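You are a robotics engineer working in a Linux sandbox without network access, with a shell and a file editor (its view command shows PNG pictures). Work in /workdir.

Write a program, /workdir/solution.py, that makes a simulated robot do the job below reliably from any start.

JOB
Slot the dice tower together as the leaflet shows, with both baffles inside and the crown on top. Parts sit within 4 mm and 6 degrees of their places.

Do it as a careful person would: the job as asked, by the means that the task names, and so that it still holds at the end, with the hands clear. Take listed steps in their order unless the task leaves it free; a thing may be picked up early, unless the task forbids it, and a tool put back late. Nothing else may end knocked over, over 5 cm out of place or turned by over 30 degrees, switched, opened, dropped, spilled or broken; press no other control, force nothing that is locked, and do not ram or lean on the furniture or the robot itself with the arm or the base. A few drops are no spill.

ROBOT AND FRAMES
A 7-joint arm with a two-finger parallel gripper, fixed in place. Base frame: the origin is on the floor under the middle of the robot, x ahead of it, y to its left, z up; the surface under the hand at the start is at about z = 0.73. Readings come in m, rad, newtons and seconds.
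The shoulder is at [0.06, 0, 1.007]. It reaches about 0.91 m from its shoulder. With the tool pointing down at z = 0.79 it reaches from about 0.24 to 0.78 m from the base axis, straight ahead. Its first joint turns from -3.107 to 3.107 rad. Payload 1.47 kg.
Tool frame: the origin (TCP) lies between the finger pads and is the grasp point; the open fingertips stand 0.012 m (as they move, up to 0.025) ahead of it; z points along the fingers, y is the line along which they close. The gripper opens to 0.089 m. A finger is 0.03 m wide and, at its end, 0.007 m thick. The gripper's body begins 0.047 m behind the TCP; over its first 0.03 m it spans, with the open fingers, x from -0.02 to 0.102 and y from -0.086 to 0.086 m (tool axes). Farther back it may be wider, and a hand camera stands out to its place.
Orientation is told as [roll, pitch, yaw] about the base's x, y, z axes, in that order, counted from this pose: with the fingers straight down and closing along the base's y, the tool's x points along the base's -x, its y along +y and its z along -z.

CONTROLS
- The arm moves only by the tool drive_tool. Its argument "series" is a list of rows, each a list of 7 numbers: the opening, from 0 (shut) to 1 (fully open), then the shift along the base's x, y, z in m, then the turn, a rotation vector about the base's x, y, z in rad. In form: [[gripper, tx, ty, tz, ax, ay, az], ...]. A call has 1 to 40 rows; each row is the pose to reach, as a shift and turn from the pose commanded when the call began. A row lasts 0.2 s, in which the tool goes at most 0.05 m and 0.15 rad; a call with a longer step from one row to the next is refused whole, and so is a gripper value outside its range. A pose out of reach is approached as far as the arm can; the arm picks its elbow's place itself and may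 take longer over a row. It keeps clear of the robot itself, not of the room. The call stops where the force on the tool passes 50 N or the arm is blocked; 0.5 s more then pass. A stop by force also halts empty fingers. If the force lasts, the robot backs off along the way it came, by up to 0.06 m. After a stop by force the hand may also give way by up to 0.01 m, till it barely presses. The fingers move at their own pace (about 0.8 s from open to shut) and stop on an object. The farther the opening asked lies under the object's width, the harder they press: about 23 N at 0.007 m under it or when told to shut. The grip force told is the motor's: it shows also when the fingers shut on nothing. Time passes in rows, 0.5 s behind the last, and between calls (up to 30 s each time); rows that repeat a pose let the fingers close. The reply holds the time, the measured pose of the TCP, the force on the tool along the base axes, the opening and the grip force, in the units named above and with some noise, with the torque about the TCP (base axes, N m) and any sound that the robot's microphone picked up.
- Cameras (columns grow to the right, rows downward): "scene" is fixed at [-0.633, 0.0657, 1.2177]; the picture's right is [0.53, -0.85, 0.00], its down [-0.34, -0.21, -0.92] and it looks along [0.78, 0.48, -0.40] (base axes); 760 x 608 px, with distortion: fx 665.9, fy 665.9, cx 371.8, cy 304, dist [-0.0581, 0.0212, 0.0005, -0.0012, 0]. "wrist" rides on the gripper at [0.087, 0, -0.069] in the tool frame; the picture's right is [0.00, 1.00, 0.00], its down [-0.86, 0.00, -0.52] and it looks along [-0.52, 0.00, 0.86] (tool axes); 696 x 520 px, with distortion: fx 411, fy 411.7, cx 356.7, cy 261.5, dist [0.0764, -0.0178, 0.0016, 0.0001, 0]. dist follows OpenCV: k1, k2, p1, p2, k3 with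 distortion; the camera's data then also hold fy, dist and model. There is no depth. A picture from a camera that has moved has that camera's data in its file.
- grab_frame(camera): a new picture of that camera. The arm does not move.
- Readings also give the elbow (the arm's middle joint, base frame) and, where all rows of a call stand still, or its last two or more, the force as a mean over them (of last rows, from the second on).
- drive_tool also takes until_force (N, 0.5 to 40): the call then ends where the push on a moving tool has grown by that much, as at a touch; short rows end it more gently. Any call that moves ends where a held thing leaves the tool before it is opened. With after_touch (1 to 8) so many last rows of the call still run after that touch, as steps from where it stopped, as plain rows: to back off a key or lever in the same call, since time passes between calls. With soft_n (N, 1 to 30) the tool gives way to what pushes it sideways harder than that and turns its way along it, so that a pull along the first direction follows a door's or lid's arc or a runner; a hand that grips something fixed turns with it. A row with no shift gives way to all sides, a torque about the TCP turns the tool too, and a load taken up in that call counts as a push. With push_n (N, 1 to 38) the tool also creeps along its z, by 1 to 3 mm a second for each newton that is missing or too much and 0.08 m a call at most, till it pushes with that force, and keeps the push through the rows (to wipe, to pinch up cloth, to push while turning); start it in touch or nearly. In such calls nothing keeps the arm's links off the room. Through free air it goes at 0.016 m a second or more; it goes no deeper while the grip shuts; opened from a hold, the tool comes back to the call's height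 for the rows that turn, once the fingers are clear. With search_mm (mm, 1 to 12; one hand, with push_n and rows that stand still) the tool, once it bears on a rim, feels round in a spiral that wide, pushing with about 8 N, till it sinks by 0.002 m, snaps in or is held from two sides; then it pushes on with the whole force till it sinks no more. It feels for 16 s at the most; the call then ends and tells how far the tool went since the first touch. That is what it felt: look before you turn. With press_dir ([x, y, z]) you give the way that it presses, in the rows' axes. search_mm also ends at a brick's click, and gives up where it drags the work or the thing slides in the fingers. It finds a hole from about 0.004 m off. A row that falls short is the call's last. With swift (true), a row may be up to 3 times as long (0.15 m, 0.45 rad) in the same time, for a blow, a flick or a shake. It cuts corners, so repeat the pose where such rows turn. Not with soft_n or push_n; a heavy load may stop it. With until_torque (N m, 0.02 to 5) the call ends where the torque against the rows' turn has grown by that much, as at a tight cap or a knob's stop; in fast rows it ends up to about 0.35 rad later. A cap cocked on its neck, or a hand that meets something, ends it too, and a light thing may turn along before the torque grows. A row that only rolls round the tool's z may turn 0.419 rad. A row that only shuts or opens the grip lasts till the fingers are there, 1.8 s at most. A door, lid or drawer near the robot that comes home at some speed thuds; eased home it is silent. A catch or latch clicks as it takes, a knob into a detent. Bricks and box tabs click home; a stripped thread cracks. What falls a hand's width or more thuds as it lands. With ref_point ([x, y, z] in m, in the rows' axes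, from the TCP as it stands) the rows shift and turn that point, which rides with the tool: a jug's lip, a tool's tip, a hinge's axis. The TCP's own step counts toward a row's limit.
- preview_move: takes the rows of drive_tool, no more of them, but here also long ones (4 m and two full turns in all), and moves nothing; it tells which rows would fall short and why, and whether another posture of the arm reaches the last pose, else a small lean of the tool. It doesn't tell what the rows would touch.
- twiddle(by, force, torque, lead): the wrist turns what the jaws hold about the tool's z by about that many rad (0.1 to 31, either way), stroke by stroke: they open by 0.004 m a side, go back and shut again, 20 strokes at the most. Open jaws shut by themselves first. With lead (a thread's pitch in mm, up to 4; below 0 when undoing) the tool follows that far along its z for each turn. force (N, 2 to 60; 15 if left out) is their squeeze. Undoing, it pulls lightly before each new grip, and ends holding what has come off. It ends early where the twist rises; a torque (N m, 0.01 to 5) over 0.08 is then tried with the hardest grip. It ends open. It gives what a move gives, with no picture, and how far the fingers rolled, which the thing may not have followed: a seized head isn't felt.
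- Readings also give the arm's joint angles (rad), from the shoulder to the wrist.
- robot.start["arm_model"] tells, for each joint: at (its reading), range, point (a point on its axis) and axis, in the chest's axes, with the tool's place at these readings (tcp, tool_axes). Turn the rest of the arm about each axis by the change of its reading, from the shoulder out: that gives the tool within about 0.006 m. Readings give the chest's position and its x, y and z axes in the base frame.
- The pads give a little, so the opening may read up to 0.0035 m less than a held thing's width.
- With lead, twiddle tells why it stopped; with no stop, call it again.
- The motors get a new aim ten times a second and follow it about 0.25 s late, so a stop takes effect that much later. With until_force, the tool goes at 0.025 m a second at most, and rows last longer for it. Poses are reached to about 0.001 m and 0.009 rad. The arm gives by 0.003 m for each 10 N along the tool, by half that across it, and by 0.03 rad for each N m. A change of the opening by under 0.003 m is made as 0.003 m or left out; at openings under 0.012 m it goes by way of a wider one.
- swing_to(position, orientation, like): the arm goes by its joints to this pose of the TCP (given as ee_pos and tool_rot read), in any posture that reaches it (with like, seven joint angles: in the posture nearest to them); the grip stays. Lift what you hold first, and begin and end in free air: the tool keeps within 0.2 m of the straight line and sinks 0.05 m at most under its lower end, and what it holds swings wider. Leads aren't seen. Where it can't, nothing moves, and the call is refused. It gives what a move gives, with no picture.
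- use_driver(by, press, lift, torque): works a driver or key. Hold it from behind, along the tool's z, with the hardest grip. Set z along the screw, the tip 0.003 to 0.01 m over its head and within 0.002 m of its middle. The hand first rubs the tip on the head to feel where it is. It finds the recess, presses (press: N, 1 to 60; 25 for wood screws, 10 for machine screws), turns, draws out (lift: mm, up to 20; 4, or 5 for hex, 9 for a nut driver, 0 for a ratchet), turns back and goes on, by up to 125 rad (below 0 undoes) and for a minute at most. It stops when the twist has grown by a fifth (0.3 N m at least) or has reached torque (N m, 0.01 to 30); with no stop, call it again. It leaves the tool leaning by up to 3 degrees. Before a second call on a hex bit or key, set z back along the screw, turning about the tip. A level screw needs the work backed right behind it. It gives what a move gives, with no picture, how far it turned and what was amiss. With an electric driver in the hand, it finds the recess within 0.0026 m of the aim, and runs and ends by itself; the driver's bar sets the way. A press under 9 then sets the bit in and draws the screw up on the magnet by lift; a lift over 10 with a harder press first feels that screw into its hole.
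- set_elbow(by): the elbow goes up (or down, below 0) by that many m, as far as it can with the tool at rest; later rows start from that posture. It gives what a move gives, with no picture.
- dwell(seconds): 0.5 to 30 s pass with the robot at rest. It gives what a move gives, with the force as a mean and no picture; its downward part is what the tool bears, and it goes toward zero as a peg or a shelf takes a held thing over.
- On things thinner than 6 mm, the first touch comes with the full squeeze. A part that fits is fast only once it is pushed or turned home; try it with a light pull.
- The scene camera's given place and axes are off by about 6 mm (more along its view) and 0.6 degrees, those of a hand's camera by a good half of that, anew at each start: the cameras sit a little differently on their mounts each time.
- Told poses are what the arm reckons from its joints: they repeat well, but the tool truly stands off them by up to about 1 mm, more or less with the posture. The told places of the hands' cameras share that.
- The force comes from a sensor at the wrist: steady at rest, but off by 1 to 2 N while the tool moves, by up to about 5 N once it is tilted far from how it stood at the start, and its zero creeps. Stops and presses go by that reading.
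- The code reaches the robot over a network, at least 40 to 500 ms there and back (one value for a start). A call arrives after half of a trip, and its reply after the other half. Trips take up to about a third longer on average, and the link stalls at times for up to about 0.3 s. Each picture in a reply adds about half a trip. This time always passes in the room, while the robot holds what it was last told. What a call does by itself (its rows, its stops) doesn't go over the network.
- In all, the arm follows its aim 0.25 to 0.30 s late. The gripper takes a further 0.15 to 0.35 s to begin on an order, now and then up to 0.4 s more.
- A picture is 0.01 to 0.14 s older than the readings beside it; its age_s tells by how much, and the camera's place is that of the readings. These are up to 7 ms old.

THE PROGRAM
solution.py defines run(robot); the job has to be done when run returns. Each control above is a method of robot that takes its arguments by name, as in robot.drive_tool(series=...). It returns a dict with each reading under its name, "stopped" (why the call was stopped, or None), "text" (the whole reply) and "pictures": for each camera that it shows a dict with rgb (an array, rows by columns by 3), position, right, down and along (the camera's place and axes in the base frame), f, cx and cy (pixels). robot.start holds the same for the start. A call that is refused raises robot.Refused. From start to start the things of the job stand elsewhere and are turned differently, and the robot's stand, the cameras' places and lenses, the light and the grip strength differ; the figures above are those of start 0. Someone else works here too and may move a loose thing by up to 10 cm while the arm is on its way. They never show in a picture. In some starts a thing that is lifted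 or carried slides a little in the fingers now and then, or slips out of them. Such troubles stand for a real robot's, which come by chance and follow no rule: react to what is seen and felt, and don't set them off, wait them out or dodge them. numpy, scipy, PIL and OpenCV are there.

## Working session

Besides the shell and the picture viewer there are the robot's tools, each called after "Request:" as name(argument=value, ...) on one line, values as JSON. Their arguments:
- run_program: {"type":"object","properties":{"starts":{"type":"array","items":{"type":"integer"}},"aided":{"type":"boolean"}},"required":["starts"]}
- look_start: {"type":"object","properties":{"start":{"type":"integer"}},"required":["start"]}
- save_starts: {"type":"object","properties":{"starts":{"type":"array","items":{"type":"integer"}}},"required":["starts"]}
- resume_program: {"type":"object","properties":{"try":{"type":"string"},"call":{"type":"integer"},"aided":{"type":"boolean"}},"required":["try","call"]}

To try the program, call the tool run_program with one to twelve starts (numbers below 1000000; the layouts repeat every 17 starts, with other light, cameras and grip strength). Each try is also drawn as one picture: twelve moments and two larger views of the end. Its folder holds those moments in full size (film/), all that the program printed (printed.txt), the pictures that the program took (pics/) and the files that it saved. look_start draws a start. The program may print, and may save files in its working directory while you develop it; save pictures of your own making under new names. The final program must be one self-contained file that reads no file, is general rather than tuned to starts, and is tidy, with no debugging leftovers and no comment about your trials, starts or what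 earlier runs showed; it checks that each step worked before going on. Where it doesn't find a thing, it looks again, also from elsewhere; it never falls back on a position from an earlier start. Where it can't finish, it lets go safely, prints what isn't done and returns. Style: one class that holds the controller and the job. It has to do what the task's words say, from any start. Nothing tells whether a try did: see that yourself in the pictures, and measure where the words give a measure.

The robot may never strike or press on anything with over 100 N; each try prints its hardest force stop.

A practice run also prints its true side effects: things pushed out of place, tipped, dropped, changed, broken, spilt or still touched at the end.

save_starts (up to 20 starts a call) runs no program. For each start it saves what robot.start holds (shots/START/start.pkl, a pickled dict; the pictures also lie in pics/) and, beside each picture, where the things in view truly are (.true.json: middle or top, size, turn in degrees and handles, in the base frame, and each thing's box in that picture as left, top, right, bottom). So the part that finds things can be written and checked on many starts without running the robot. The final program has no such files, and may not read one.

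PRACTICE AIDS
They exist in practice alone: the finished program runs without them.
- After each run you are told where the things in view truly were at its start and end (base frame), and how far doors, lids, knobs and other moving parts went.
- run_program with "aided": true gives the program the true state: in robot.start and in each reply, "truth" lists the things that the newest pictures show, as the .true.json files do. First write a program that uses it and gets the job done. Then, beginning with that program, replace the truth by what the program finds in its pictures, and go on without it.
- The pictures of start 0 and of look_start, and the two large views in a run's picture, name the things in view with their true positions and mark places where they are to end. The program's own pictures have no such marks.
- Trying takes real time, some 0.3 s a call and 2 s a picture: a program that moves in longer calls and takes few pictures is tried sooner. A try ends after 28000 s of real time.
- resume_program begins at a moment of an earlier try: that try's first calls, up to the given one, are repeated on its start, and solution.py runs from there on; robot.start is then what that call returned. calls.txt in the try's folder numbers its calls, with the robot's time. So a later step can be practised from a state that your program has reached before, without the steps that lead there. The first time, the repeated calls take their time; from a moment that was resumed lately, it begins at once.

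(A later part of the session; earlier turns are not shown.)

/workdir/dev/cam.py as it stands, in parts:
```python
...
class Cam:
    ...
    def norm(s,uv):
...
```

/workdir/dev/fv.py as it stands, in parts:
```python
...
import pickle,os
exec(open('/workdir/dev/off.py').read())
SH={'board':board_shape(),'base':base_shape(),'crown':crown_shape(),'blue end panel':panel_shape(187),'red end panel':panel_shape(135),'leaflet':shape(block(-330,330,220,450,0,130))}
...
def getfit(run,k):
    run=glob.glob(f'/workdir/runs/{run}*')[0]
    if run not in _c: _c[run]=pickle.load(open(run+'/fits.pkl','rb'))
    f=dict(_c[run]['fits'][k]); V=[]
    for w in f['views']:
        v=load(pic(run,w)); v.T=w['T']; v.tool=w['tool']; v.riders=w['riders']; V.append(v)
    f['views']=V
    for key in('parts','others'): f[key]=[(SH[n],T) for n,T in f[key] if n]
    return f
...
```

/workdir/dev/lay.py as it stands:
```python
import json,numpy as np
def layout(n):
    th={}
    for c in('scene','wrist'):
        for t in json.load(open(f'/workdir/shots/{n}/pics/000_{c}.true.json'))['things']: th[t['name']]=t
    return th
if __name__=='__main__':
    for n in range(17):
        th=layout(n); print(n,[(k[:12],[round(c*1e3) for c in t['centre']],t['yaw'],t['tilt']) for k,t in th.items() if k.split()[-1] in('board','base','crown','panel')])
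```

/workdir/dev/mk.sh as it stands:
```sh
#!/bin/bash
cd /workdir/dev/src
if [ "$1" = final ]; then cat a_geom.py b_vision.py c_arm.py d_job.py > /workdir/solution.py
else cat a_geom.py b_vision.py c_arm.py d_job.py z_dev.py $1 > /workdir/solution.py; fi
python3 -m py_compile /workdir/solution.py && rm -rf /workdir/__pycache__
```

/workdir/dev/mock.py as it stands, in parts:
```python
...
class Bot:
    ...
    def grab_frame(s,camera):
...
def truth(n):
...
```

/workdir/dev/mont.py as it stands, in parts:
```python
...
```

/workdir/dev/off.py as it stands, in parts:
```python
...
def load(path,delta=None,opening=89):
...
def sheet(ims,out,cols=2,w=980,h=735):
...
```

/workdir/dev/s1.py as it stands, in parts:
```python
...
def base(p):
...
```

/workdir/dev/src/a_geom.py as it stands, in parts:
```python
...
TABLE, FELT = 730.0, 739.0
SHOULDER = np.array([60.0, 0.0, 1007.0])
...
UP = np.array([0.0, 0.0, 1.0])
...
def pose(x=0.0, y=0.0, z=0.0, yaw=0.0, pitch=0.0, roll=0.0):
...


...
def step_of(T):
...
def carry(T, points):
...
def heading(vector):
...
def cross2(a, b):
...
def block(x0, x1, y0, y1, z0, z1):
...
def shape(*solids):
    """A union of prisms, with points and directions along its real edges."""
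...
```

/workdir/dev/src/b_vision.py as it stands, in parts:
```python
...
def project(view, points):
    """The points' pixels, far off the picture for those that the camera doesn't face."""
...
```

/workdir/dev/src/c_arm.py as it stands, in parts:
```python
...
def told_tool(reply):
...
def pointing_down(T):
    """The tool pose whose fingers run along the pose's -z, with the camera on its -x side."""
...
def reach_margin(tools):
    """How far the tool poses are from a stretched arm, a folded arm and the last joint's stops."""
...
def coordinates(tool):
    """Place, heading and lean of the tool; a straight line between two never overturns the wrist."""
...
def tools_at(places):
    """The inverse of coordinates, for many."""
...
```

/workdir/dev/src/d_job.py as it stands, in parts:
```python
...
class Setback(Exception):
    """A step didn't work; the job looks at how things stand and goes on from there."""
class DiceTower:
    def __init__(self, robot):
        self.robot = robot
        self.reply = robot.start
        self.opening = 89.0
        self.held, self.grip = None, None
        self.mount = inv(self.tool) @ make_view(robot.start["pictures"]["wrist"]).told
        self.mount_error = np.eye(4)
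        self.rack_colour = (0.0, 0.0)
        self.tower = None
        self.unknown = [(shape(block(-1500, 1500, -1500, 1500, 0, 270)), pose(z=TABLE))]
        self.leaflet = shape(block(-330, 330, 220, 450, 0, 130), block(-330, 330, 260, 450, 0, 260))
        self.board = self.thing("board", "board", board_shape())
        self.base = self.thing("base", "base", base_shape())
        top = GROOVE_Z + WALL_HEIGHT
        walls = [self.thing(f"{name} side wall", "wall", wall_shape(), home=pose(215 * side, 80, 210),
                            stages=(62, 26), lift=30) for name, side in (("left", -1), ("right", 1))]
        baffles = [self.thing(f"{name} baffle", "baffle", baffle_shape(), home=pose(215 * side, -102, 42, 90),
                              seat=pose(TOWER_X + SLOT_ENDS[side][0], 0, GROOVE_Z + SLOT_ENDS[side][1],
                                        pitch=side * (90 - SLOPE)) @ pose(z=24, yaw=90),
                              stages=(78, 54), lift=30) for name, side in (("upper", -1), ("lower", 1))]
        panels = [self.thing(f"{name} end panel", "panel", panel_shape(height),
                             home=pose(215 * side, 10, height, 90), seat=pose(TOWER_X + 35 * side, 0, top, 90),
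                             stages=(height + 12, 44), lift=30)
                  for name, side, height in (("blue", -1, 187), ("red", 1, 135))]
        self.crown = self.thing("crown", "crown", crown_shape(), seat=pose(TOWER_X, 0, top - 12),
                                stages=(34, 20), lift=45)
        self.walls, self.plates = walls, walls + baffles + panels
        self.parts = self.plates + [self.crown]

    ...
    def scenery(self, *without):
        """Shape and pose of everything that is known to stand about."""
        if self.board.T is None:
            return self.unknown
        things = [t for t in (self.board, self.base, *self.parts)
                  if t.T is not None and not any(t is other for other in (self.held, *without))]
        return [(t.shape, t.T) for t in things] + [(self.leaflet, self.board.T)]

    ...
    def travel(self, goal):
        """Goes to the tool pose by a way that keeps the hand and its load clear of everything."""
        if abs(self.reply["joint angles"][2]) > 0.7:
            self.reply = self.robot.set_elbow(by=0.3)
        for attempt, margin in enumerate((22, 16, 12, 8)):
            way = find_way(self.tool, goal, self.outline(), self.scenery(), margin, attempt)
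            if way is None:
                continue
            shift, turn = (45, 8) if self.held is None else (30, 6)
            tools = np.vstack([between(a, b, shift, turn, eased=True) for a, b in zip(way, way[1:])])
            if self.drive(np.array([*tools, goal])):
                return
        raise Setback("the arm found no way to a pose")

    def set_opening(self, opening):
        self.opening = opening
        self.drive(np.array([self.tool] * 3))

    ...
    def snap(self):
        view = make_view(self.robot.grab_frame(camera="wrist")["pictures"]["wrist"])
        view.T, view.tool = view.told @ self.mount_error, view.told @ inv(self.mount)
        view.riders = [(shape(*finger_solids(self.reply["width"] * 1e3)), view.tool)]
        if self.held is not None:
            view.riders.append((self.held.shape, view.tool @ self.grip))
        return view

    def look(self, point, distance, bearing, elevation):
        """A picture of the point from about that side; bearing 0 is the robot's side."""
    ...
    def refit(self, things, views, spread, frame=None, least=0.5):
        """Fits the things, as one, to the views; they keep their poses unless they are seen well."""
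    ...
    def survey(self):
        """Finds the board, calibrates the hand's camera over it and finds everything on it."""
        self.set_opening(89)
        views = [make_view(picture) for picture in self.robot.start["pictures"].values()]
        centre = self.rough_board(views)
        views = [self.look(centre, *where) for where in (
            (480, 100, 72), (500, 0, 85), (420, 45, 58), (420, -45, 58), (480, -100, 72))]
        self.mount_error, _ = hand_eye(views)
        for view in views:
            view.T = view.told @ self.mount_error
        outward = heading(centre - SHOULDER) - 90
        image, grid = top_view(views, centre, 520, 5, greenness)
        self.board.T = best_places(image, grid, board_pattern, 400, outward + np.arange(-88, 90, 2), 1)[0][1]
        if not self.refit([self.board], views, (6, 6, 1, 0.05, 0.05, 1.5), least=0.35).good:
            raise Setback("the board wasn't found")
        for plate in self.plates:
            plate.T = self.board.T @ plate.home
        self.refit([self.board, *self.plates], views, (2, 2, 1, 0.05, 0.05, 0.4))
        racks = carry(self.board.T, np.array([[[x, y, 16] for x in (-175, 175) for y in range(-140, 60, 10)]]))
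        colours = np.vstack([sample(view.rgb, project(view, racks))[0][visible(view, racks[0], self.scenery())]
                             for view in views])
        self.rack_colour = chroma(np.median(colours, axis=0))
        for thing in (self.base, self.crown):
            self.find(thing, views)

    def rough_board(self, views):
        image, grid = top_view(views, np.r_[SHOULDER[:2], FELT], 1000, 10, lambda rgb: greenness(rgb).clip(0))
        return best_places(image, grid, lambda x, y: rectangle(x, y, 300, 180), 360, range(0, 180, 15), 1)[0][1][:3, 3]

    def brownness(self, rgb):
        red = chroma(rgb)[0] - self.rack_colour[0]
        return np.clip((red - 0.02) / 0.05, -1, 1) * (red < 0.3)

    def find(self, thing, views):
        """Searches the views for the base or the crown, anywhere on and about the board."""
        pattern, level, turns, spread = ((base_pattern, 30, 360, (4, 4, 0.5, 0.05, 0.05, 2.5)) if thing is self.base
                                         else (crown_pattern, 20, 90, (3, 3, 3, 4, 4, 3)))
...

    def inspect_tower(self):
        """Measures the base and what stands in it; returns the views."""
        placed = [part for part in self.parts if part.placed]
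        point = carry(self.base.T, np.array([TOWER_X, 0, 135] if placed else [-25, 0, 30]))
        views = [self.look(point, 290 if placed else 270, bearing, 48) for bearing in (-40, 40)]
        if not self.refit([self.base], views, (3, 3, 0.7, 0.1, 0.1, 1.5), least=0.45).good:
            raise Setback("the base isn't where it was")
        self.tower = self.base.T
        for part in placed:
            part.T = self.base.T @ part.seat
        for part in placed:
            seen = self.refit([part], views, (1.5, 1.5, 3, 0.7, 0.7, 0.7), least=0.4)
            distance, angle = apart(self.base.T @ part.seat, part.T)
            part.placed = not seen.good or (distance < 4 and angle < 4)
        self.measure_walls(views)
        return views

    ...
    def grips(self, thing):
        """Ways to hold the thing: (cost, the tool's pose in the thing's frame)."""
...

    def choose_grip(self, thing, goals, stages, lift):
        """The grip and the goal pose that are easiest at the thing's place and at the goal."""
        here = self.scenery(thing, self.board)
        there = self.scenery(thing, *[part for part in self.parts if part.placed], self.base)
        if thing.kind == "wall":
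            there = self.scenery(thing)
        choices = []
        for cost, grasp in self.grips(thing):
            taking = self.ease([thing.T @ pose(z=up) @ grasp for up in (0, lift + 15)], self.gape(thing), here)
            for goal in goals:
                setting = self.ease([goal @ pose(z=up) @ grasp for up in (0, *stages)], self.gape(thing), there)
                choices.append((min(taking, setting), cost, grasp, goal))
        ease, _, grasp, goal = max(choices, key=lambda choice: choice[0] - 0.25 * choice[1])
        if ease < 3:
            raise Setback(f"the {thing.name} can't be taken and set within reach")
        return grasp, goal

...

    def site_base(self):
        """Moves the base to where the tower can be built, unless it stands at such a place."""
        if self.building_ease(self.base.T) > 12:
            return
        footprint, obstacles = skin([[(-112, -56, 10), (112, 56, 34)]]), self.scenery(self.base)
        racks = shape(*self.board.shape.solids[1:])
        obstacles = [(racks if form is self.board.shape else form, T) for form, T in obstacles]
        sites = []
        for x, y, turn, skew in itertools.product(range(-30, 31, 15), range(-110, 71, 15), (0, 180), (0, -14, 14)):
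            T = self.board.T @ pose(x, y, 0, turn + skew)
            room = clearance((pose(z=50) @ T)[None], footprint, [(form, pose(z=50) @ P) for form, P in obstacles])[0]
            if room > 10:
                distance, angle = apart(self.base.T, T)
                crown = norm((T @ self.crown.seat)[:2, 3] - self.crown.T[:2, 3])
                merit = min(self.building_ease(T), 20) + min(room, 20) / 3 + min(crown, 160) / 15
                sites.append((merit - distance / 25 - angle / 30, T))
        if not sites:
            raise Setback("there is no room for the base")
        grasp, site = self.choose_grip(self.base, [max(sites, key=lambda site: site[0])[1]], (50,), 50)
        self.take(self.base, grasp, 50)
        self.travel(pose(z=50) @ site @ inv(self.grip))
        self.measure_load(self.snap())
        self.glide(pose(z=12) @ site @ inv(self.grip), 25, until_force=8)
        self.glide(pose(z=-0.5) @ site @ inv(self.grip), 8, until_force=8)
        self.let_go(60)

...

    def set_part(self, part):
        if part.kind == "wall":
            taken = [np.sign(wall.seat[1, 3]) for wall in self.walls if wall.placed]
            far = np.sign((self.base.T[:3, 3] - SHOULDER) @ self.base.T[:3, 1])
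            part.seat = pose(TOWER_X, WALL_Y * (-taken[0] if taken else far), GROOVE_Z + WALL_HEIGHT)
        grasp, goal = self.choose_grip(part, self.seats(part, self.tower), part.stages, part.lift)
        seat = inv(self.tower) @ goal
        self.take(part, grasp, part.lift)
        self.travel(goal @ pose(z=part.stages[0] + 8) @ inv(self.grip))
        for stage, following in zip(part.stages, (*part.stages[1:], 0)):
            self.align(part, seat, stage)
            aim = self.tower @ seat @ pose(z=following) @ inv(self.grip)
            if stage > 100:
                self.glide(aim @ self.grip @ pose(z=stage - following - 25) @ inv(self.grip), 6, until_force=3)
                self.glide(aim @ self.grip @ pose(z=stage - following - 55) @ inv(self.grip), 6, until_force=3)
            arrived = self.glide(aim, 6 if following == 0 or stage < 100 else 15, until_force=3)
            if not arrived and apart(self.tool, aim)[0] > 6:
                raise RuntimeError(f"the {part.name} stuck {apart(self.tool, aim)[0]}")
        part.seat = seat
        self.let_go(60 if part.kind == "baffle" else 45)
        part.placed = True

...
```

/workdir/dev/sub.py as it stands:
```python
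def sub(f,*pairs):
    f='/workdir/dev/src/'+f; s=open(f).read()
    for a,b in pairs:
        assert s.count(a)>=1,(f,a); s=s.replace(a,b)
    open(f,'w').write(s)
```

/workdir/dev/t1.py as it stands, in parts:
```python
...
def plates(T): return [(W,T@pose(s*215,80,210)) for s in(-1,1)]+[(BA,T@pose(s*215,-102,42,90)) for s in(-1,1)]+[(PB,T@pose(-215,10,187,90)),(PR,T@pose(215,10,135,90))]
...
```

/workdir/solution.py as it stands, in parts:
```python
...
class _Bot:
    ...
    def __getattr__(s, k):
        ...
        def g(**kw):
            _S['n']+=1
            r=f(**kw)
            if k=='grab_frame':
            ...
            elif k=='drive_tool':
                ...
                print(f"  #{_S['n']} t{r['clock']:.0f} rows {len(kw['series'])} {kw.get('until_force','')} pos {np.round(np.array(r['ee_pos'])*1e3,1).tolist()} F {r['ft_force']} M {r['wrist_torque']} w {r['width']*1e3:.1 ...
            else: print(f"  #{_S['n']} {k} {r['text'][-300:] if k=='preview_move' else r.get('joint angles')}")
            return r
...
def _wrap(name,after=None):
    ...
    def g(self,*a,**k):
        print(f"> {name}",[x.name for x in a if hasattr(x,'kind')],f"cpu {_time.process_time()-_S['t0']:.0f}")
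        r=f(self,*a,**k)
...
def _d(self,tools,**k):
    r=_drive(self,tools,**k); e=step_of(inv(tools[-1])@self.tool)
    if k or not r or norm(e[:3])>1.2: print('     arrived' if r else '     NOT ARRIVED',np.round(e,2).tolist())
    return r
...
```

```bash
cd /workdir; ls runs/006_start3/film runs/006_start3/pics | tail -30; grep -o "row 24: the arm.*" runs/006_start3/printed.txt | head -2; python3 - <<'E'
import pickle
s=pickle.load(open('shots/3/start.pkl','rb'))
print(s.keys()); print(s['text'][:1500]); print(s['arm_model'])
E
python3 dev/mont.py pics/a.png 2 1.2 runs/006_start3/film/$(ls runs/006_start3/film | tail -1) $(ls runs/006_start3/pics/*scene.png | tail -1)
```

```text
047_wrist.json
047_wrist.png
052_wrist.json
052_wrist.png
059_wrist.json
059_wrist.png
063_wrist.json
063_wrist.png
067_wrist.json
067_wrist.png
077_wrist.json
077_wrist.png
081_wrist.json
081_wrist.png
086_wrist.json
086_wrist.png
091_wrist.json
091_wrist.png
095_wrist.json
095_wrist.png
099_wrist.json
099_wrist.png
107_wrist.json
107_wrist.png
111_wrist.json
111_wrist.png
119_wrist.json
119_wrist.png
120_scene.json
120_scene.png
row 24: the arm would meet the robot's body; short by 0.005 m and 0.087 rad) joints allow a tu
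dict_keys(['stopped', 'text', 'clock', 'ee_pos', 'tool_rot', 'ft_force', 'wrist_torque', 'width', 'grasp_force', 'joint angles', 'elbow', 'chest position', 'chest axes', 'pictures', 'arm_model'])
clock: 0.0
ee_pos: [0.2587, 0.3546, 1.0108]
tool_rot: [0.0, 0.0, -0.002]
ft_force: [0.0, 0.0, 0.0]
wrist_torque: [0.0, 0.0, 0.0]
width: 0.0888
grasp_force: 0.1
joint angles: [1.075, -0.237, -0.014, 2.162, -0.003, 1.215, -2.079]
elbow: [0.0518, -0.0158, 1.3041]
chest position: [0.0002, -0.0001, 1.0071]
chest axes: [[1.0, -0.0004, 0.0], [0.0004, 1.0, 0.0], [0.0, 0.0, 1.0]]
{'at': [1.07582, -0.23667, -0.01449, 2.16299, -0.00332, 1.21527, -2.07799], 'range': [[-3.05433, 3.05433], [-2.02458, 2.05949], [-3.05433, 3.05433], [-0.05236, 3.15905], [-3.05433, 3.05433], [-1.65806, 3.10669], [-3.05433, 3.05433]], 'point': [[0.06, 0.0, 0.0], [0.06, 0.0, 0.0], [0.0274, -0.0604, 0.2848], [0.0523, -0.0159, 0.2971], [0.2218, 0.2881, 0.2505], [0.2218, 0.2881, 0.2505], [0.2587, 0.3545, 0.1535]], 'axis': [[0.0, 0.0, 1.0], [-0.88, 0.475, 0.0], [-0.1114, -0.2063, 0.9721], [-0.8732, 0.4874, 0.0034], [0.4559, 0.8191, -0.3482], [-0.8738, 0.4864, 0.0002], [-0.0003, 0.0, -1.0]], 'slides': [False, False, False, False, False, False, False], 'tcp': [0.2587, 0.3545, 0.0037], 'tool_axes': [[-1.0, 0.0007, 0.0003], [0.0007, 1.0, 0.0], [-0.0003, 0.0, -1.0]]}
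```

View /workdir/pics/a.png

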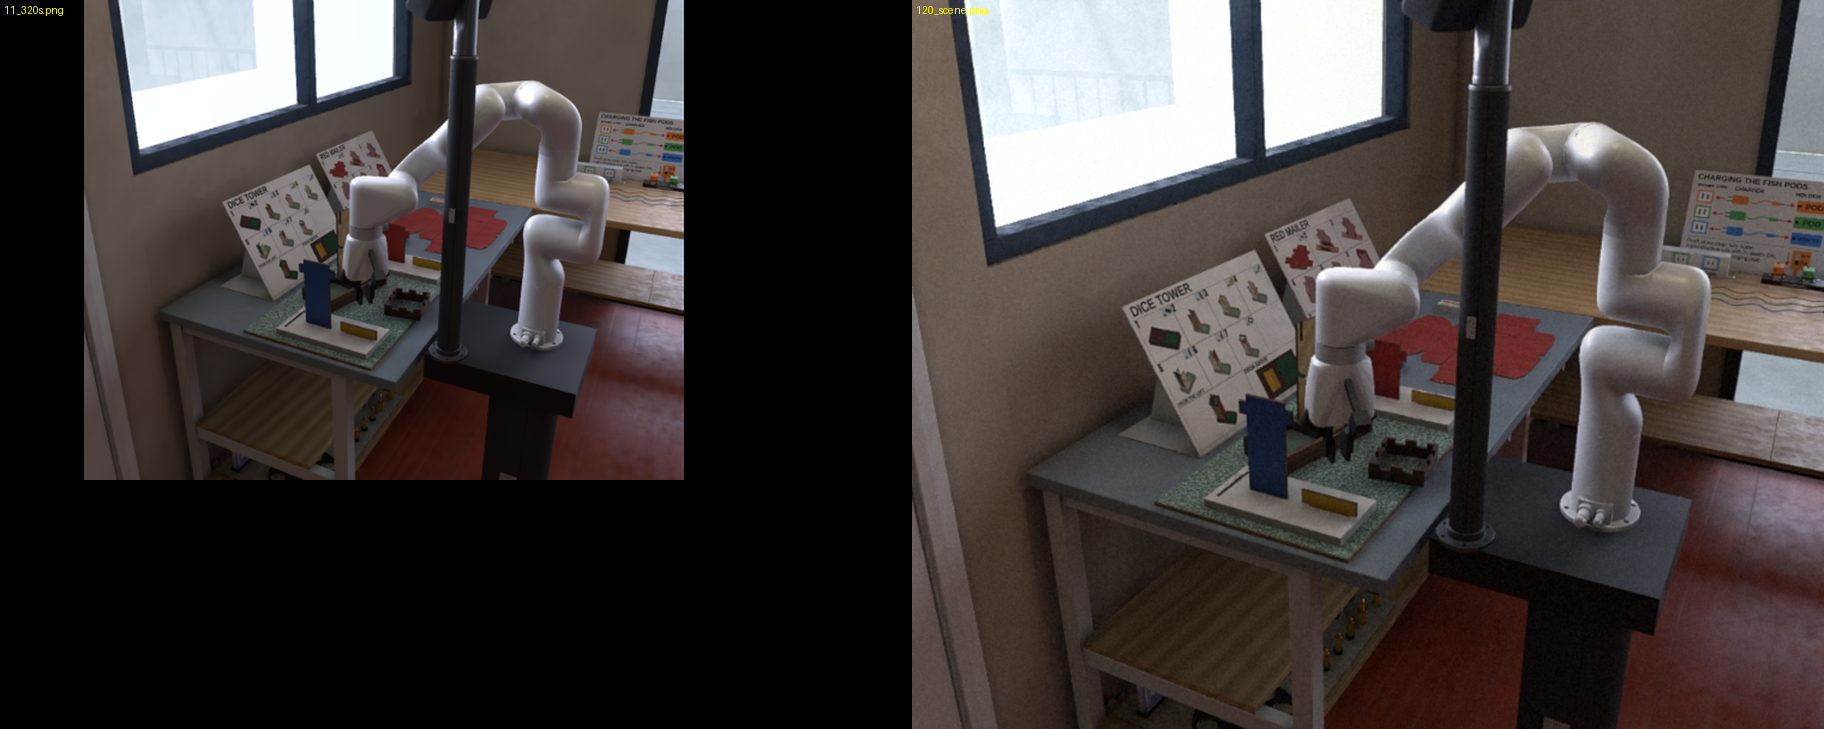

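```bash
cd /workdir; cat > /tmp/q.py <<'E'
exec(open('/workdir/dev/off.py').read())
ims=[]
for n in range(17):
    v=load(f'shots/{n}/pics/000_scene.png'); im=v.rgb.copy()
    for (x,y),c in (((-100,130),(0,255,255)),((60,0),(255,0,0))):
        for u in project(v,np.array([[x,y,z] for z in range(740,1500,25)],float)): cv2.circle(im,(int(u[0]),int(u[1])),3,c,-1)
    cv2.putText(im,f'{n} {np.round(v.T[:3,3])}',(10,590),0,1,(255,255,0),2); ims.append(im)
sheet(ims,'pics/a.png',5,390,312)
E
python3 /tmp/q.py
```

```text
(no output)
```

View /workdir/pics/a.png

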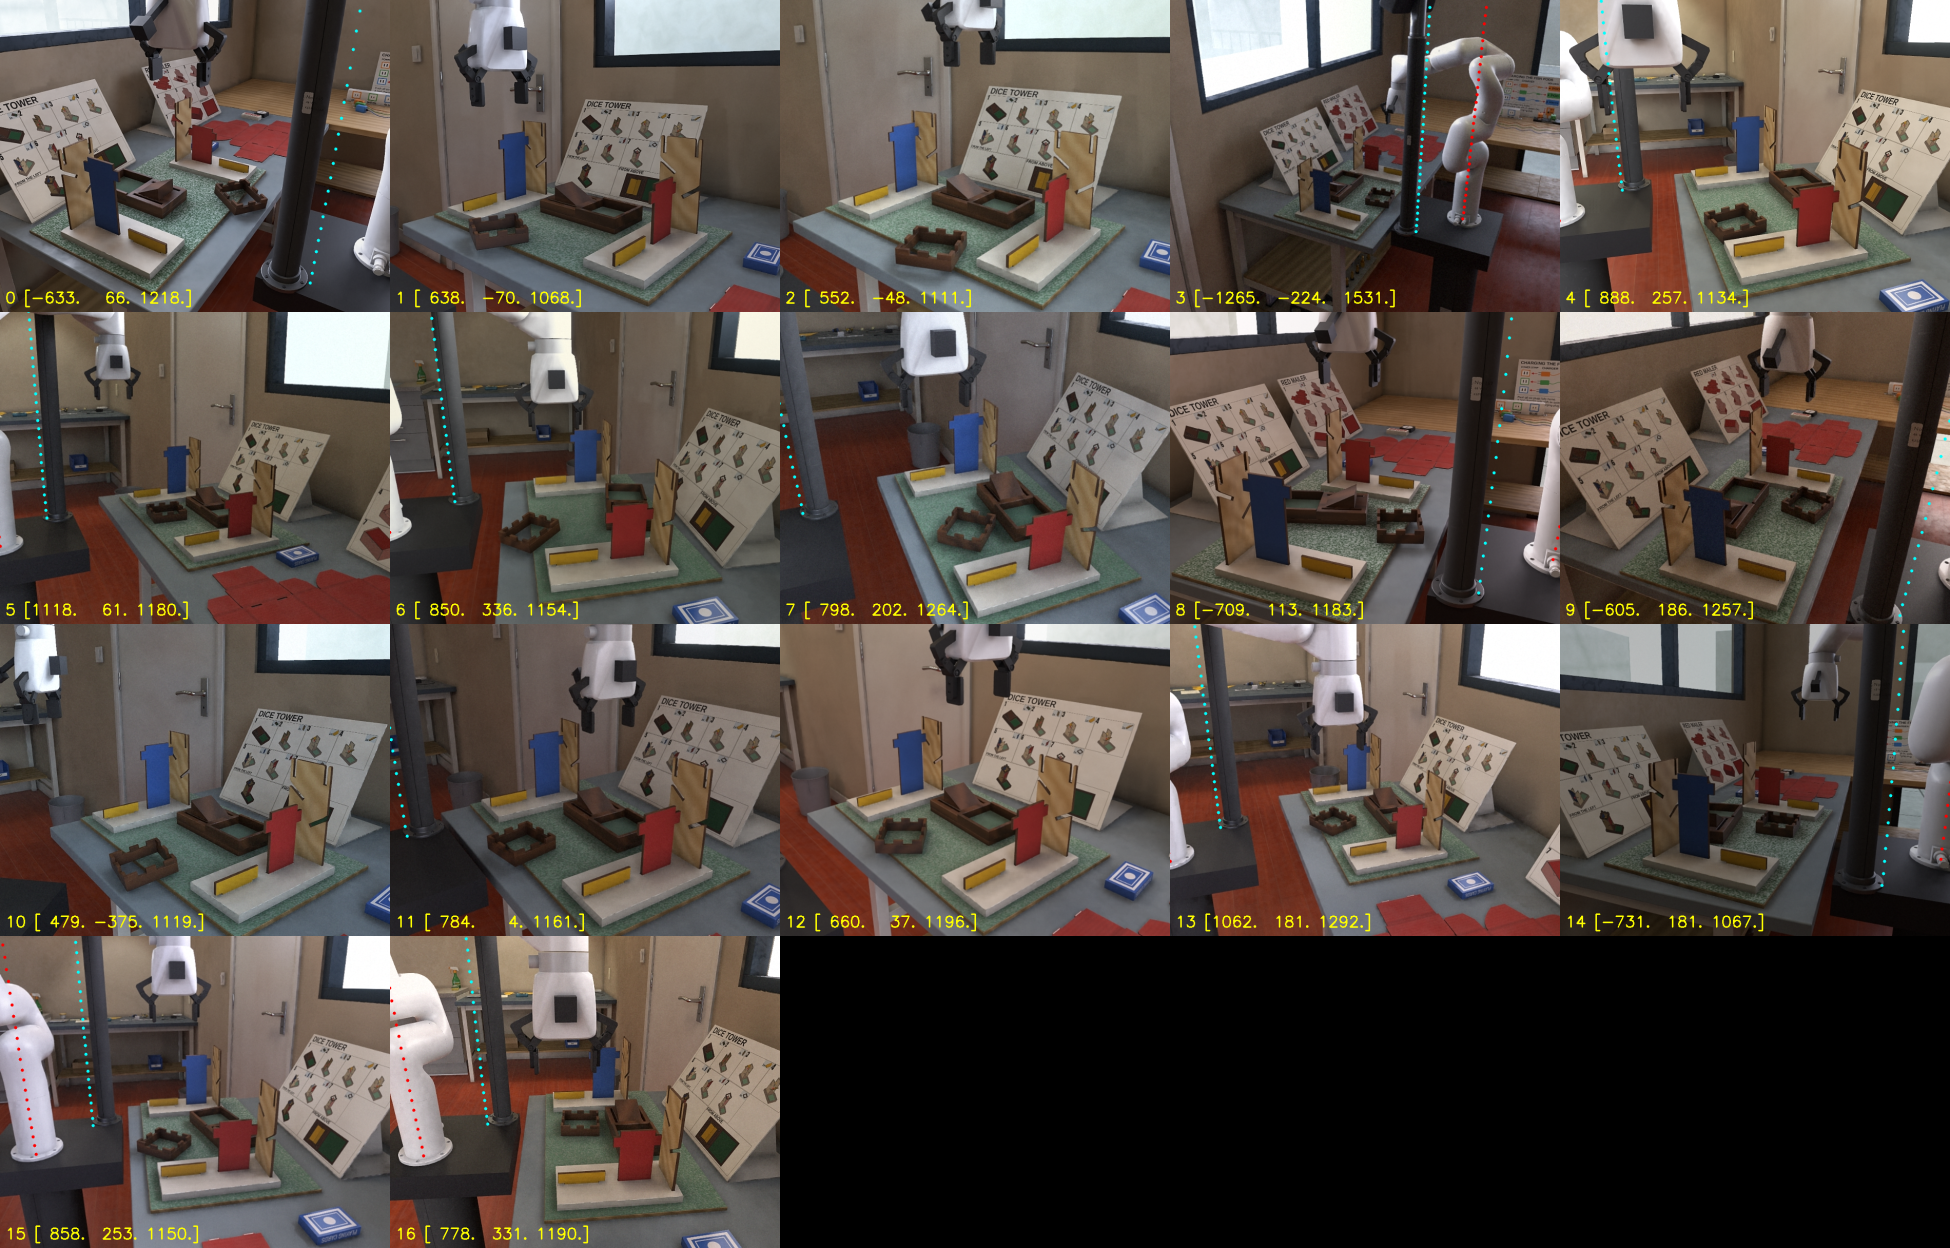

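```bash
cd /workdir; cat > /tmp/q.py <<'E'
exec(open('/workdir/dev/off.py').read())
obs={0:(551,530),6:(150,370),8:(559,542),16:(220,362),5:(111,396),14:(583,503),7:(74,392),13:(125,388),15:(210,362)}
V={n:load(f'shots/{n}/pics/000_scene.png') for n in obs}
r=least_squares(lambda p:np.concatenate([project(V[n],p[None])[0]-obs[n] for n in obs]),[-100,160,740.])
print(r.x,r.fun.round())
ims=[]
for n in (0,3,8,16,5,14):
    v=load(f'shots/{n}/pics/000_scene.png'); im=v.rgb.copy(); d=r.x-v.T[:3,3]; s=np.cross(d,UP); s/=norm(s)
    for k in (-25,25):
        for u in project(v,np.array([[*r.x[:2],z] for z in range(740,1700,25)],float)+k*s): cv2.circle(im,(int(u[0]),int(u[1])),1,(0,255,255),-1)
    ims.append(im)
sheet(ims,'pics/a.png',3,640,512)
E
python3 /tmp/q.py
```

```text
[-102.98284805  171.04466274  741.50726204] [12.  7.  4. -4. -4. -4. -2.  1.  7.  1.  1.  1.  5. -8.  1.  4. -2.  4.]
```

View /workdir/pics/a.png

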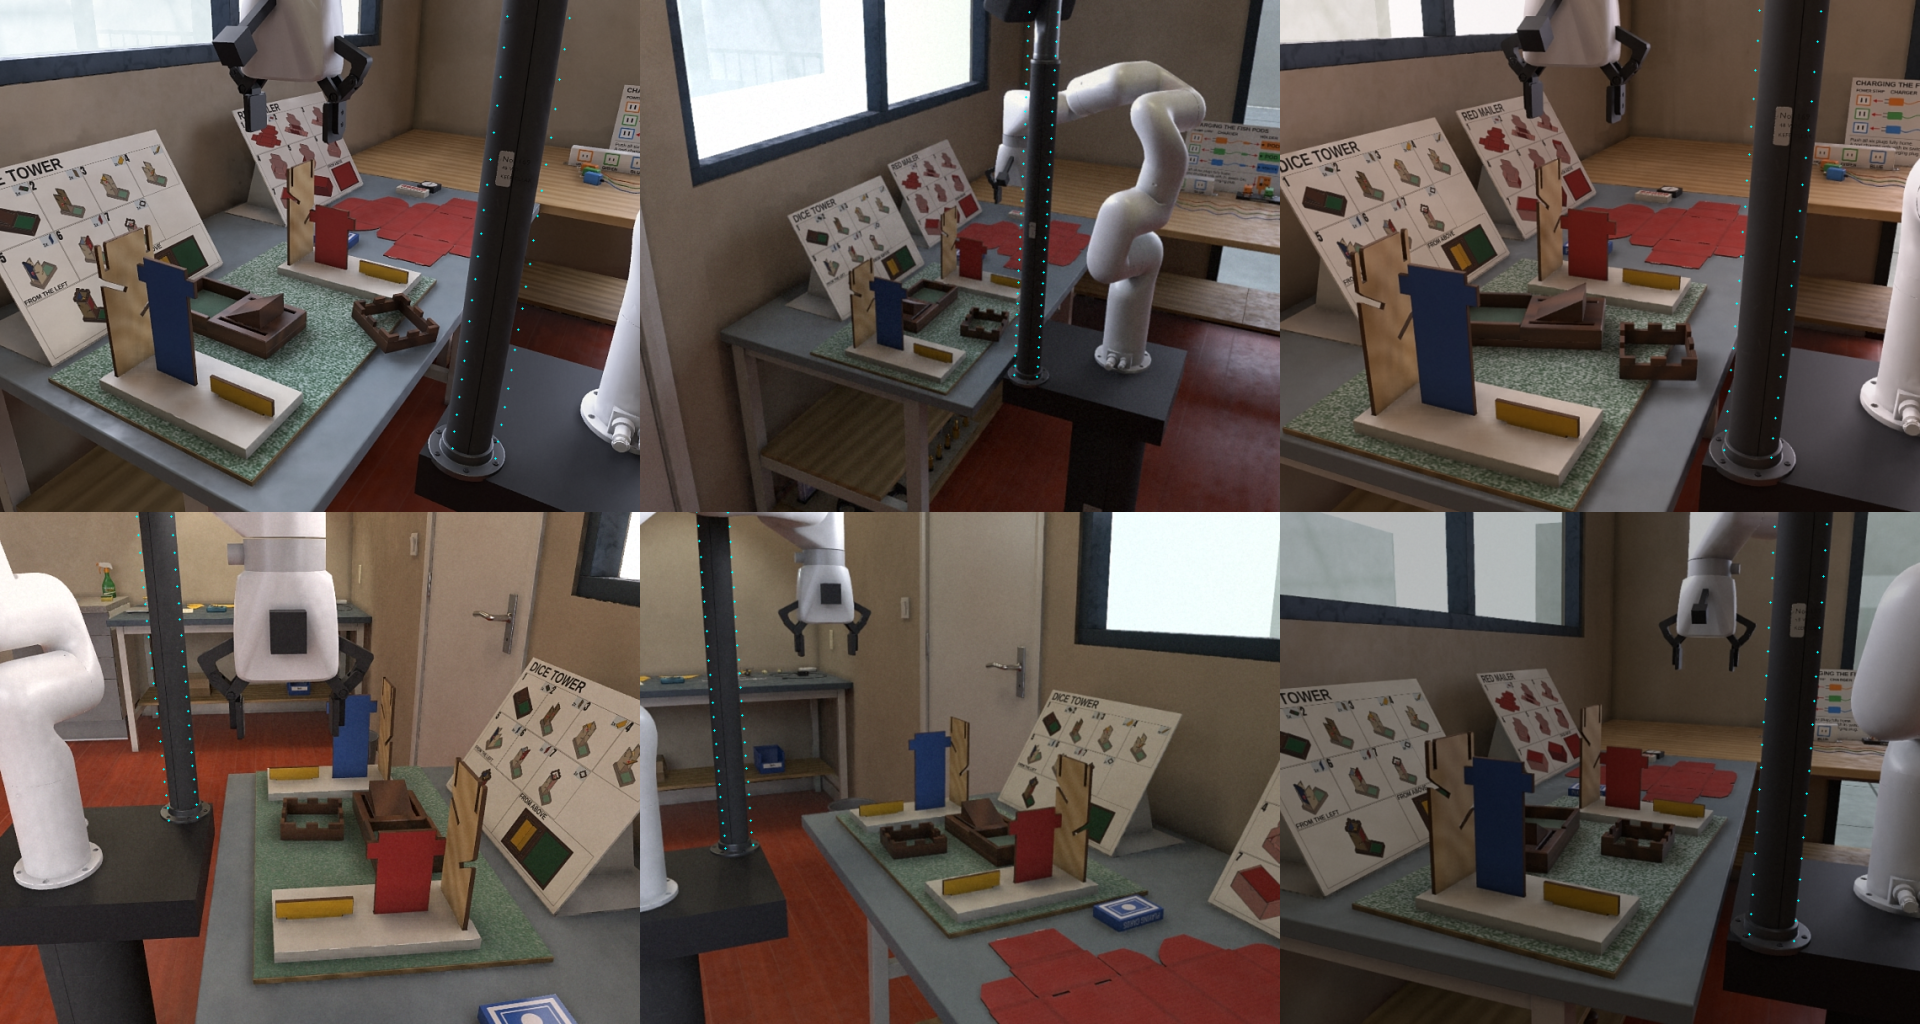

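```bash
cd /workdir; cat > /tmp/q.py <<'E'
import sys; sys.argv=['x']
exec(open('/workdir/dev/mock.py').read().split("if __name__")[0])
for n in range(17):
    B,Tb,Tc=truth(n); b=carry(B,np.array([-215,-102,0.]))
    f=lambda T:np.round([*(inv(B)@T)[:2,3],heading((inv(B)@T)[:3,0])]).astype(int).tolist()
    print(n,np.round([*B[:2,3],heading(B[:3,0])]),'left baffle',b[:2].round(),'az %.0f'%heading(b-SHOULDER),'base',f(Tb),'crown',f(Tc))
E
python3 /tmp/q.py
```

```text
0 [ 29. 540.   0.] left baffle [-186.  438.] az 119 base [-42, 54, 89] crown [81, -183, -122]
1 [ 65. 590.   0.] left baffle [-150.  488.] az 113 base [0, 55, 0] crown [-63, -170, -117]
2 [  8. 595.   0.] left baffle [-207.  493.] az 118 base [0, 55, 0] crown [65, -175, 24]
3 [ 63. 480.   0.] left baffle [-152.  378.] az 119 base [0, 55, 0] crown [-15, -140, 9]
4 [117. 506.   4.] left baffle [-90. 389.] az 111 base [-34, 112, -180] crown [84, -113, 102]
5 [ 57. 584.   0.] left baffle [-158.  482.] az 114 base [0, 53, 0] crown [-38, -102, 86]
6 [ 72. 537.   0.] left baffle [-143.  435.] az 115 base [-19, 84, 166] crown [74, -182, 134]
7 [ 76. 560.   0.] left baffle [-139.  458.] az 113 base [0, 55, 0] crown [45, -87, -42]
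8 [ 58. 495.   0.] left baffle [-157.  393.] az 119 base [25, 30, 107] crown [5, -172, 19]
9 [110. 496.   1.] left baffle [-103.  390.] az 113 base [0, 55, 0] crown [77, -120, 165]
10 [391. 450. -45.] left baffle [167. 530.] az 79 base [0, 55, 0] crown [40, -186, -100]
11 [118. 479.  -2.] left baffle [-100.  385.] az 113 base [0, 55, 0] crown [-8, -160, 102]
12 [ 28. 571.  -3.] left baffle [-192.  480.] az 118 base [0, 55, 0] crown [-22, -135, 141]
13 [  8. 595.   0.] left baffle [-207.  493.] az 118 base [0, 55, 0] crown [3, -139, 26]
14 [ 81. 469.  -5.] left baffle [-142.  386.] az 118 base [-10, 81, 13] crown [51, -83, -175]
15 [ 56. 455.  -1.] left baffle [-161.  357.] az 122 base [-7, 46, -167] crown [60, -128, 50]
16 [ 13. 476.   0.] left baffle [-202.  374.] az 125 base [0, 55, 0] crown [-46, -81, -96]
```

```bash
cd /workdir; cat > dev/src/z_dev.py <<'E'



# ================= development trailer =================
import time as _time, pickle as _pickle, traceback as _tb, re as _re
_S = dict(n=0, pics=0, fits=[], t0=_time.process_time(), log=None, truth=None)
def _p(*a):
    if _S['log'] is None: _S['log']=open('log.txt','w')
    print(*a,file=_S['log'],flush=True)
def _show(T): return np.round(np.r_[T[:3,3],Rotation.from_matrix(T[:3,:3]).as_euler('ZYX',degrees=True)],1).tolist()
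def _swivel(r):
    T=told_tool(r); w=T[:3,3]-246.8*T[:3,2]-SHOULDER; e=np.array(r['elbow'])*1e3-SHOULDER
    return -cross2(w[:2]/norm(w[:2]),e[:2])
class _Bot:
    def __init__(s, r): s.r=r; s.start=r.start; s.Refused=r.Refused
    def __getattr__(s, k):
        f=getattr(s.r,k)
        def g(**kw):
            _S['n']+=1
            try: r=f(**kw)
            except s.Refused as e:
                _p('  REFUSED',k,str(e)[:300]); raise
            if k=='grab_frame':
                _S['pics']+=1
                for p in r['pictures'].values(): p['n']=_S['pics']
                if r.get('truth'):
                    t=r['truth']; t=t['things'] if isinstance(t,dict) else t
                    now={(x['name'][:11],*[round(c*1e3) for c in x['centre']],x.get('yaw'),x.get('tilt')) for x in t if 'centre' in x}
                    new=now-(_S['truth'] or set()); _S['truth']=now|(_S['truth'] or set())
                    if new: _p('   truth',sorted(new,key=str))
            elif k=='preview_move': _p(f"  #{_S['n']} preview {r['text'][-300:]}")
            else:
                extra=' '.join(l for l in r['text'].split('\n') if (':' not in l[:16] or 'reach' in l or 'sound' in l) and not l.startswith('joints allow'))
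                _p(f"  #{_S['n']} t{r['clock']:.0f} {k if k!='drive_tool' else len(kw['series'])} {kw.get('until_force','')} {np.round(np.array(r['ee_pos'])*1e3,1).tolist()} F{r['ft_force']} w{r['width']*1e3:.1f} J{np.round(r['joint angles'],1).tolist()} sw{_swivel(r):.0f}".replace(', ',' '), r['stopped'] or '', extra[:150])
            return r
        return g
_make_view=make_view
def make_view(p):
    v=_make_view(p); v.n=p.get('n',0); return v
_fit=fit
def fit(parts,frame,views,spread,others=(),**kw):
    r=_fit(parts,frame,views,spread,others,**kw)
    st=[f.name for f in _tb.extract_stack()[:-1] if f.name not in('refit','g','<listcomp>','<genexpr>')]
    names=[_S['names'].get(id(f),'?') for f,_ in parts]
    _p(f"    fit{len(_S['fits'])} {st[-1]} {'+'.join(n[:8] for n in names)} v{[v.n for v in views]} share {r.share:.2f} n {r.count} step {np.round(step_of(inv(frame)@r.motion@frame),2).tolist()}".replace(', ',' '))
    _S['fits'].append(dict(parts=[(_S['names'].get(id(f)),T) for f,T in parts],others=[(_S['names'].get(id(f)),T) for f,T in others],frame=frame,spread=spread,motion=r.motion,kw=kw,
        views=[dict(n=v.n,T=v.T,told=v.told,tool=v.tool,riders=v.riders) for v in views]))
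    return r
_hand_eye=hand_eye
def hand_eye(*a):
    r=_hand_eye(*a); _p('    hand_eye',np.round(step_of(r[0]),2).tolist(),r[1]); return r
def _wrap(name,after=None):
    f=getattr(DiceTower,name,None)
    if f is None: return
    def g(self,*a,**k):
        _p(f"> {name}",*[x.name for x in a if hasattr(x,'kind')],f"cpu {_time.process_time()-_S['t0']:.0f}")
        r=f(self,*a,**k)
        if after: after(self,r,a)
        return r
    setattr(DiceTower,name,g)
def _state(s,r=None,a=None):
    for t in (s.board,s.base,*s.parts):
        if t.T is not None and (t.placed or t.kind in('board','base','crown')): _p('     ',t.name,np.round(step_of(inv(s.base.T@t.seat)@t.T),1).tolist() if t.placed else _show(t.T))
for _n in ('survey','inspect_tower'): _wrap(_n,_state)
_wrap('choose_grip',lambda s,r,a:_p('     grasp',np.round(coordinates(r[0])).tolist(),'goal',_show(r[1])))
for _n in ('site_base','take','set_part','let_go','align','recover','search','move_aside'): _wrap(_n)
_drive=DiceTower.drive
def _d(self,tools,**k):
    r=_drive(self,tools,**k); e=step_of(inv(tools[-1])@self.tool)
    if k or not r or norm(e[:3])>1.2: _p('     arrived' if r else '     NOT ARRIVED',np.round(e,2).tolist())
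    return r
DiceTower.drive=_d
_si=Setback.__init__
def _s2(self,*a): _p('!! SETBACK',*a); _si(self,*a)
Setback.__init__=_s2
def run(robot):
    job=DiceTower(_Bot(robot))
    _S['names']={id(t.shape):t.name for t in (job.board,job.base,*job.parts)}; _S['names'][id(job.leaflet)]='leaflet'
    try: getattr(job,'main',job.build)()
    except Exception:
        _p(_tb.format_exc()); print(_tb.format_exc()[-300:])
        job.robot.grab_frame(camera='wrist'); job.robot.grab_frame(camera='scene')
    finally:
        _pickle.dump(dict(fits=_S['fits'],mount=job.mount,err=job.mount_error),open('fits.pkl','wb'))
        print('cpu %.0f calls %d pics %d'%(_time.process_time()-_S['t0'],_S['n'],_S['pics']))
E
cat > /tmp/e.py <<'E'
from sub import sub
sub('d_job.py',
("""        if abs(self.reply["joint angles"][2]) > 0.7:
            self.reply = self.robot.set_elbow(by=0.3)
""",""),
("""    def set_opening(self""","""    def swing_elbow(self, toward):
        \"\"\"Brings the elbow to the side on which it passes the post, or back up, with the arm stretched out.\"\"\"
        place = coordinates(self.tool)
        self.travel(tools_at(np.array([[*(SHOULDER + [40, 560, 90]), np.clip(place[3], 0, 170), 0, 0]]))[0])
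        self.reply = self.robot.set_elbow(by=0.3)
        if toward:
            like = np.add(self.reply["joint angles"], np.multiply([-1, 0, 1, 0, 0, 0, 0], toward))
            self.reply = self.robot.swing_to(position=list(self.reply["ee_pos"]),
                                             orientation=list(self.reply["tool_rot"]), like=like.tolist())

    def set_opening(self"""),
("""        return [(t.shape, t.T) for t in things] + [(self.leaflet, self.board.T)]""",
"""        return [(t.shape, t.T) for t in things] + [(self.leaflet, self.board.T), self.post]"""),
("""        self.unknown = [(shape(block(-1500, 1500, -1500, 1500, 0, 270)), pose(z=TABLE))]""",
"""        self.post = (shape(block(-28, 28, -28, 28, 0, 900)), pose(*POST, TABLE))
        self.unknown = [(shape(block(-1500, 1500, -1500, 1500, 0, 270)), pose(z=TABLE)), self.post]"""),
("""        views = [self.look(centre, *where) for where in (
            (480, 100, 72), (500, 0, 85), (420, 45, 58), (420, -45, 58), (480, -100, 72))]
        self.mount_error, _ = hand_eye(views)
        for view in views:
            view.T = view.told @ self.mount_error
        outward = heading(centre - SHOULDER) - 90
""","""        outward = heading(centre - SHOULDER) - 90
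        views = [self.look(carry(pose(*centre, outward), np.array([x, y, 0])), *where) for x, y, *where in (
            (110, 0, 400, 100, 72), (0, 0, 530, 0, 85), (-50, -40, 420, 45, 58), (50, 40, 440, -45, 58),
            (-110, 0, 400, -100, 72))]
        self.calibrate(views)
"""),
("""        for thing in (self.base, self.crown):
            self.find(thing, views)
""","""        for thing in (self.base, self.crown):
            self.find(thing, views)
        views += [self.look(thing.T[:3, 3], 290, bearing, 55)
                  for thing, bearing in ((self.base, -60), (self.crown, 180), (self.base, 60))]
        self.calibrate(views)
        self.refit([self.board, *self.plates], views, (2, 2, 2, 0.05, 0.05, 0.4))
        for thing in (self.base, self.crown):
            self.find(thing, views)

    def calibrate(self, views):
        self.mount_error, _ = hand_eye(views)
        for view in views:
            view.T = view.told @ self.mount_error
"""))
sub('a_geom.py',("DOWN = ","POST = (-105.0, 175.0)\nDOWN = "))
E
cd dev; python3 -c "exec(open('/tmp/e.py').read())"; cat > x1.py <<'E'
def _main(self):
    self.survey()
    self.set_opening(18)
    lb,rb=self.plates[2],self.plates[3]
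    def go(T,label):
        _p('>>',label,'az',round(heading(T[:3,3]-246.8*T[:3,2]-SHOULDER)),'margin',round(float(reach_margin(T))))
        try: self.travel(T)
        except Setback: pass
    grasp=pointing_down(pose(0,0,3,0))
    self.swing_elbow(0.7)
    go(lb.T@grasp@pose(z=-40),'left baffle')
    self.robot.grab_frame(camera='scene')
    for yaw in (0,180):
        T=self.board.T@pose(0,-20,60,yaw)
        for b in (lb,rb):
            g=max([T@b.seat@pose(z=80)@gr for c,gr in self.grips(b)],key=reach_margin)
            go(g,f'insert {b.name} yaw {yaw}')
    go(rb.T@grasp@pose(z=-40),'right baffle')
    go(lb.T@grasp@pose(z=-40),'left baffle again')
    self.swing_elbow(0.0)
    self.reply=self.robot.set_elbow(by=-0.02)
    self.reply=self.robot.set_elbow(by=-0.02)
    self.swing_elbow(0.4)
    self.reply=self.robot.set_elbow(by=-0.05)
    go(lb.T@grasp@pose(z=-40),'left baffle again')
DiceTower.main=_main
E
./mk.sh /workdir/dev/x1.py; python3 - <<'E'
exec(open('/workdir/dev/src/a_geom.py').read()); exec(open('/workdir/dev/src/c_arm.py').read())
print(pose(0,0,0,90)@pointing_down(pose(0,0,3,0)))
E
```

```text
[[-2.22044605e-16 -1.00000000e+00  2.71926215e-32  0.00000000e+00]
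 [-1.00000000e+00  2.22044605e-16  1.22464680e-16  0.00000000e+00]
 [-1.22464680e-16  0.00000000e+00 -1.00000000e+00  3.00000000e+00]
 [ 0.00000000e+00  0.00000000e+00  0.00000000e+00  1.00000000e+00]]
```

Request:
run_program(starts=[16], aided=true)

```text
start 16: the program ran to its end; ended at 170 s after 52 calls; force stops 0; side effects: none; picture: runs/007_start16/film.png
truly, at the start (base frame, m): dice tower base middle [0.013, 0.531, 0.772], turned 0.0 degrees; slotted side wall middle [-0.202, 0.555, 0.844], turned 0.0 degrees; slotted side wall middle [0.228, 0.556, 0.844], turned 0.0 degrees; yellow baffle middle [-0.202, 0.373, 0.76], turned 0.0 degrees; yellow baffle middle [0.228, 0.374, 0.76], turned 0.0 degrees; blue end panel middle [-0.202, 0.485, 0.832], turned 0.0 degrees; red end panel middle [0.228, 0.486, 0.806], turned 0.0 degrees; tower crown middle [-0.033, 0.395, 0.755], turned -96.0 degrees; red mailer left inner wall middle [0.427, 0.402, 0.731], turned to 0.0 degrees (shut 90.0, open 0.0); red mailer left wall top middle [0.463, 0.402, 0.731], turned to 0.0 degrees (shut 90.0, open 0.0); red mailer left outer wall middle [0.501, 0.402, 0.731], turned to -0.0 degrees (shut 90.0, open 0.0); green felt board middle [0.013, 0.476, 0.742], turned 0.0 degrees; red mailer left front ear middle [0.512, 0.311, 0.731], turned to -0.0 degrees (shut 90.0, open 0.0); blue card deck middle [0.408, 0.58, 0.739], turned 4.0 degrees; red mailer left back ear middle [0.512, 0.494, 0.731], turned to 0.0 degrees (shut 90.0, open 0.0)
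truly, at the end (base frame, m): dice tower base middle [0.013, 0.531, 0.772], turned 0.0 degrees; slotted side wall middle [-0.202, 0.555, 0.844], turned 0.0 degrees; slotted side wall middle [0.228, 0.556, 0.844], turned 0.0 degrees; yellow baffle middle [-0.202, 0.373, 0.76], turned 0.0 degrees; yellow baffle middle [0.228, 0.374, 0.76], turned 0.0 degrees; blue end panel middle [-0.202, 0.485, 0.832], turned 0.0 degrees; red end panel middle [0.228, 0.486, 0.806], turned 0.0 degrees; tower crown middle [-0.033, 0.395, 0.755], turned -96.0 degrees; green felt board middle [0.013, 0.476, 0.742], turned 0.0 degrees
truly, parts that move: red mailer left inner wall turns from 90 (shut) to 0 (open) degrees: 0 at the start, 0 to 0 on the way, 0 at the end; red mailer left wall top turns from 90 (shut) to 0 (open) degrees: 0 at the start, 0 to 0 on the way, 0 at the end; red mailer left outer wall turns from 90 (shut) to 0 (open) degrees: -0 at the start, -0 to -0 on the way, -0 at the end; red mailer left front ear turns from 90 (shut) to 0 (open) degrees: -0 at the start, -0 to -0 on the way, -0 at the end; red mailer left back ear turns from 90 (shut) to 0 (open) degrees: 0 at the start, 0 to 0 on the way, 0 at the end
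cpu 25 calls 52 pics 9
```

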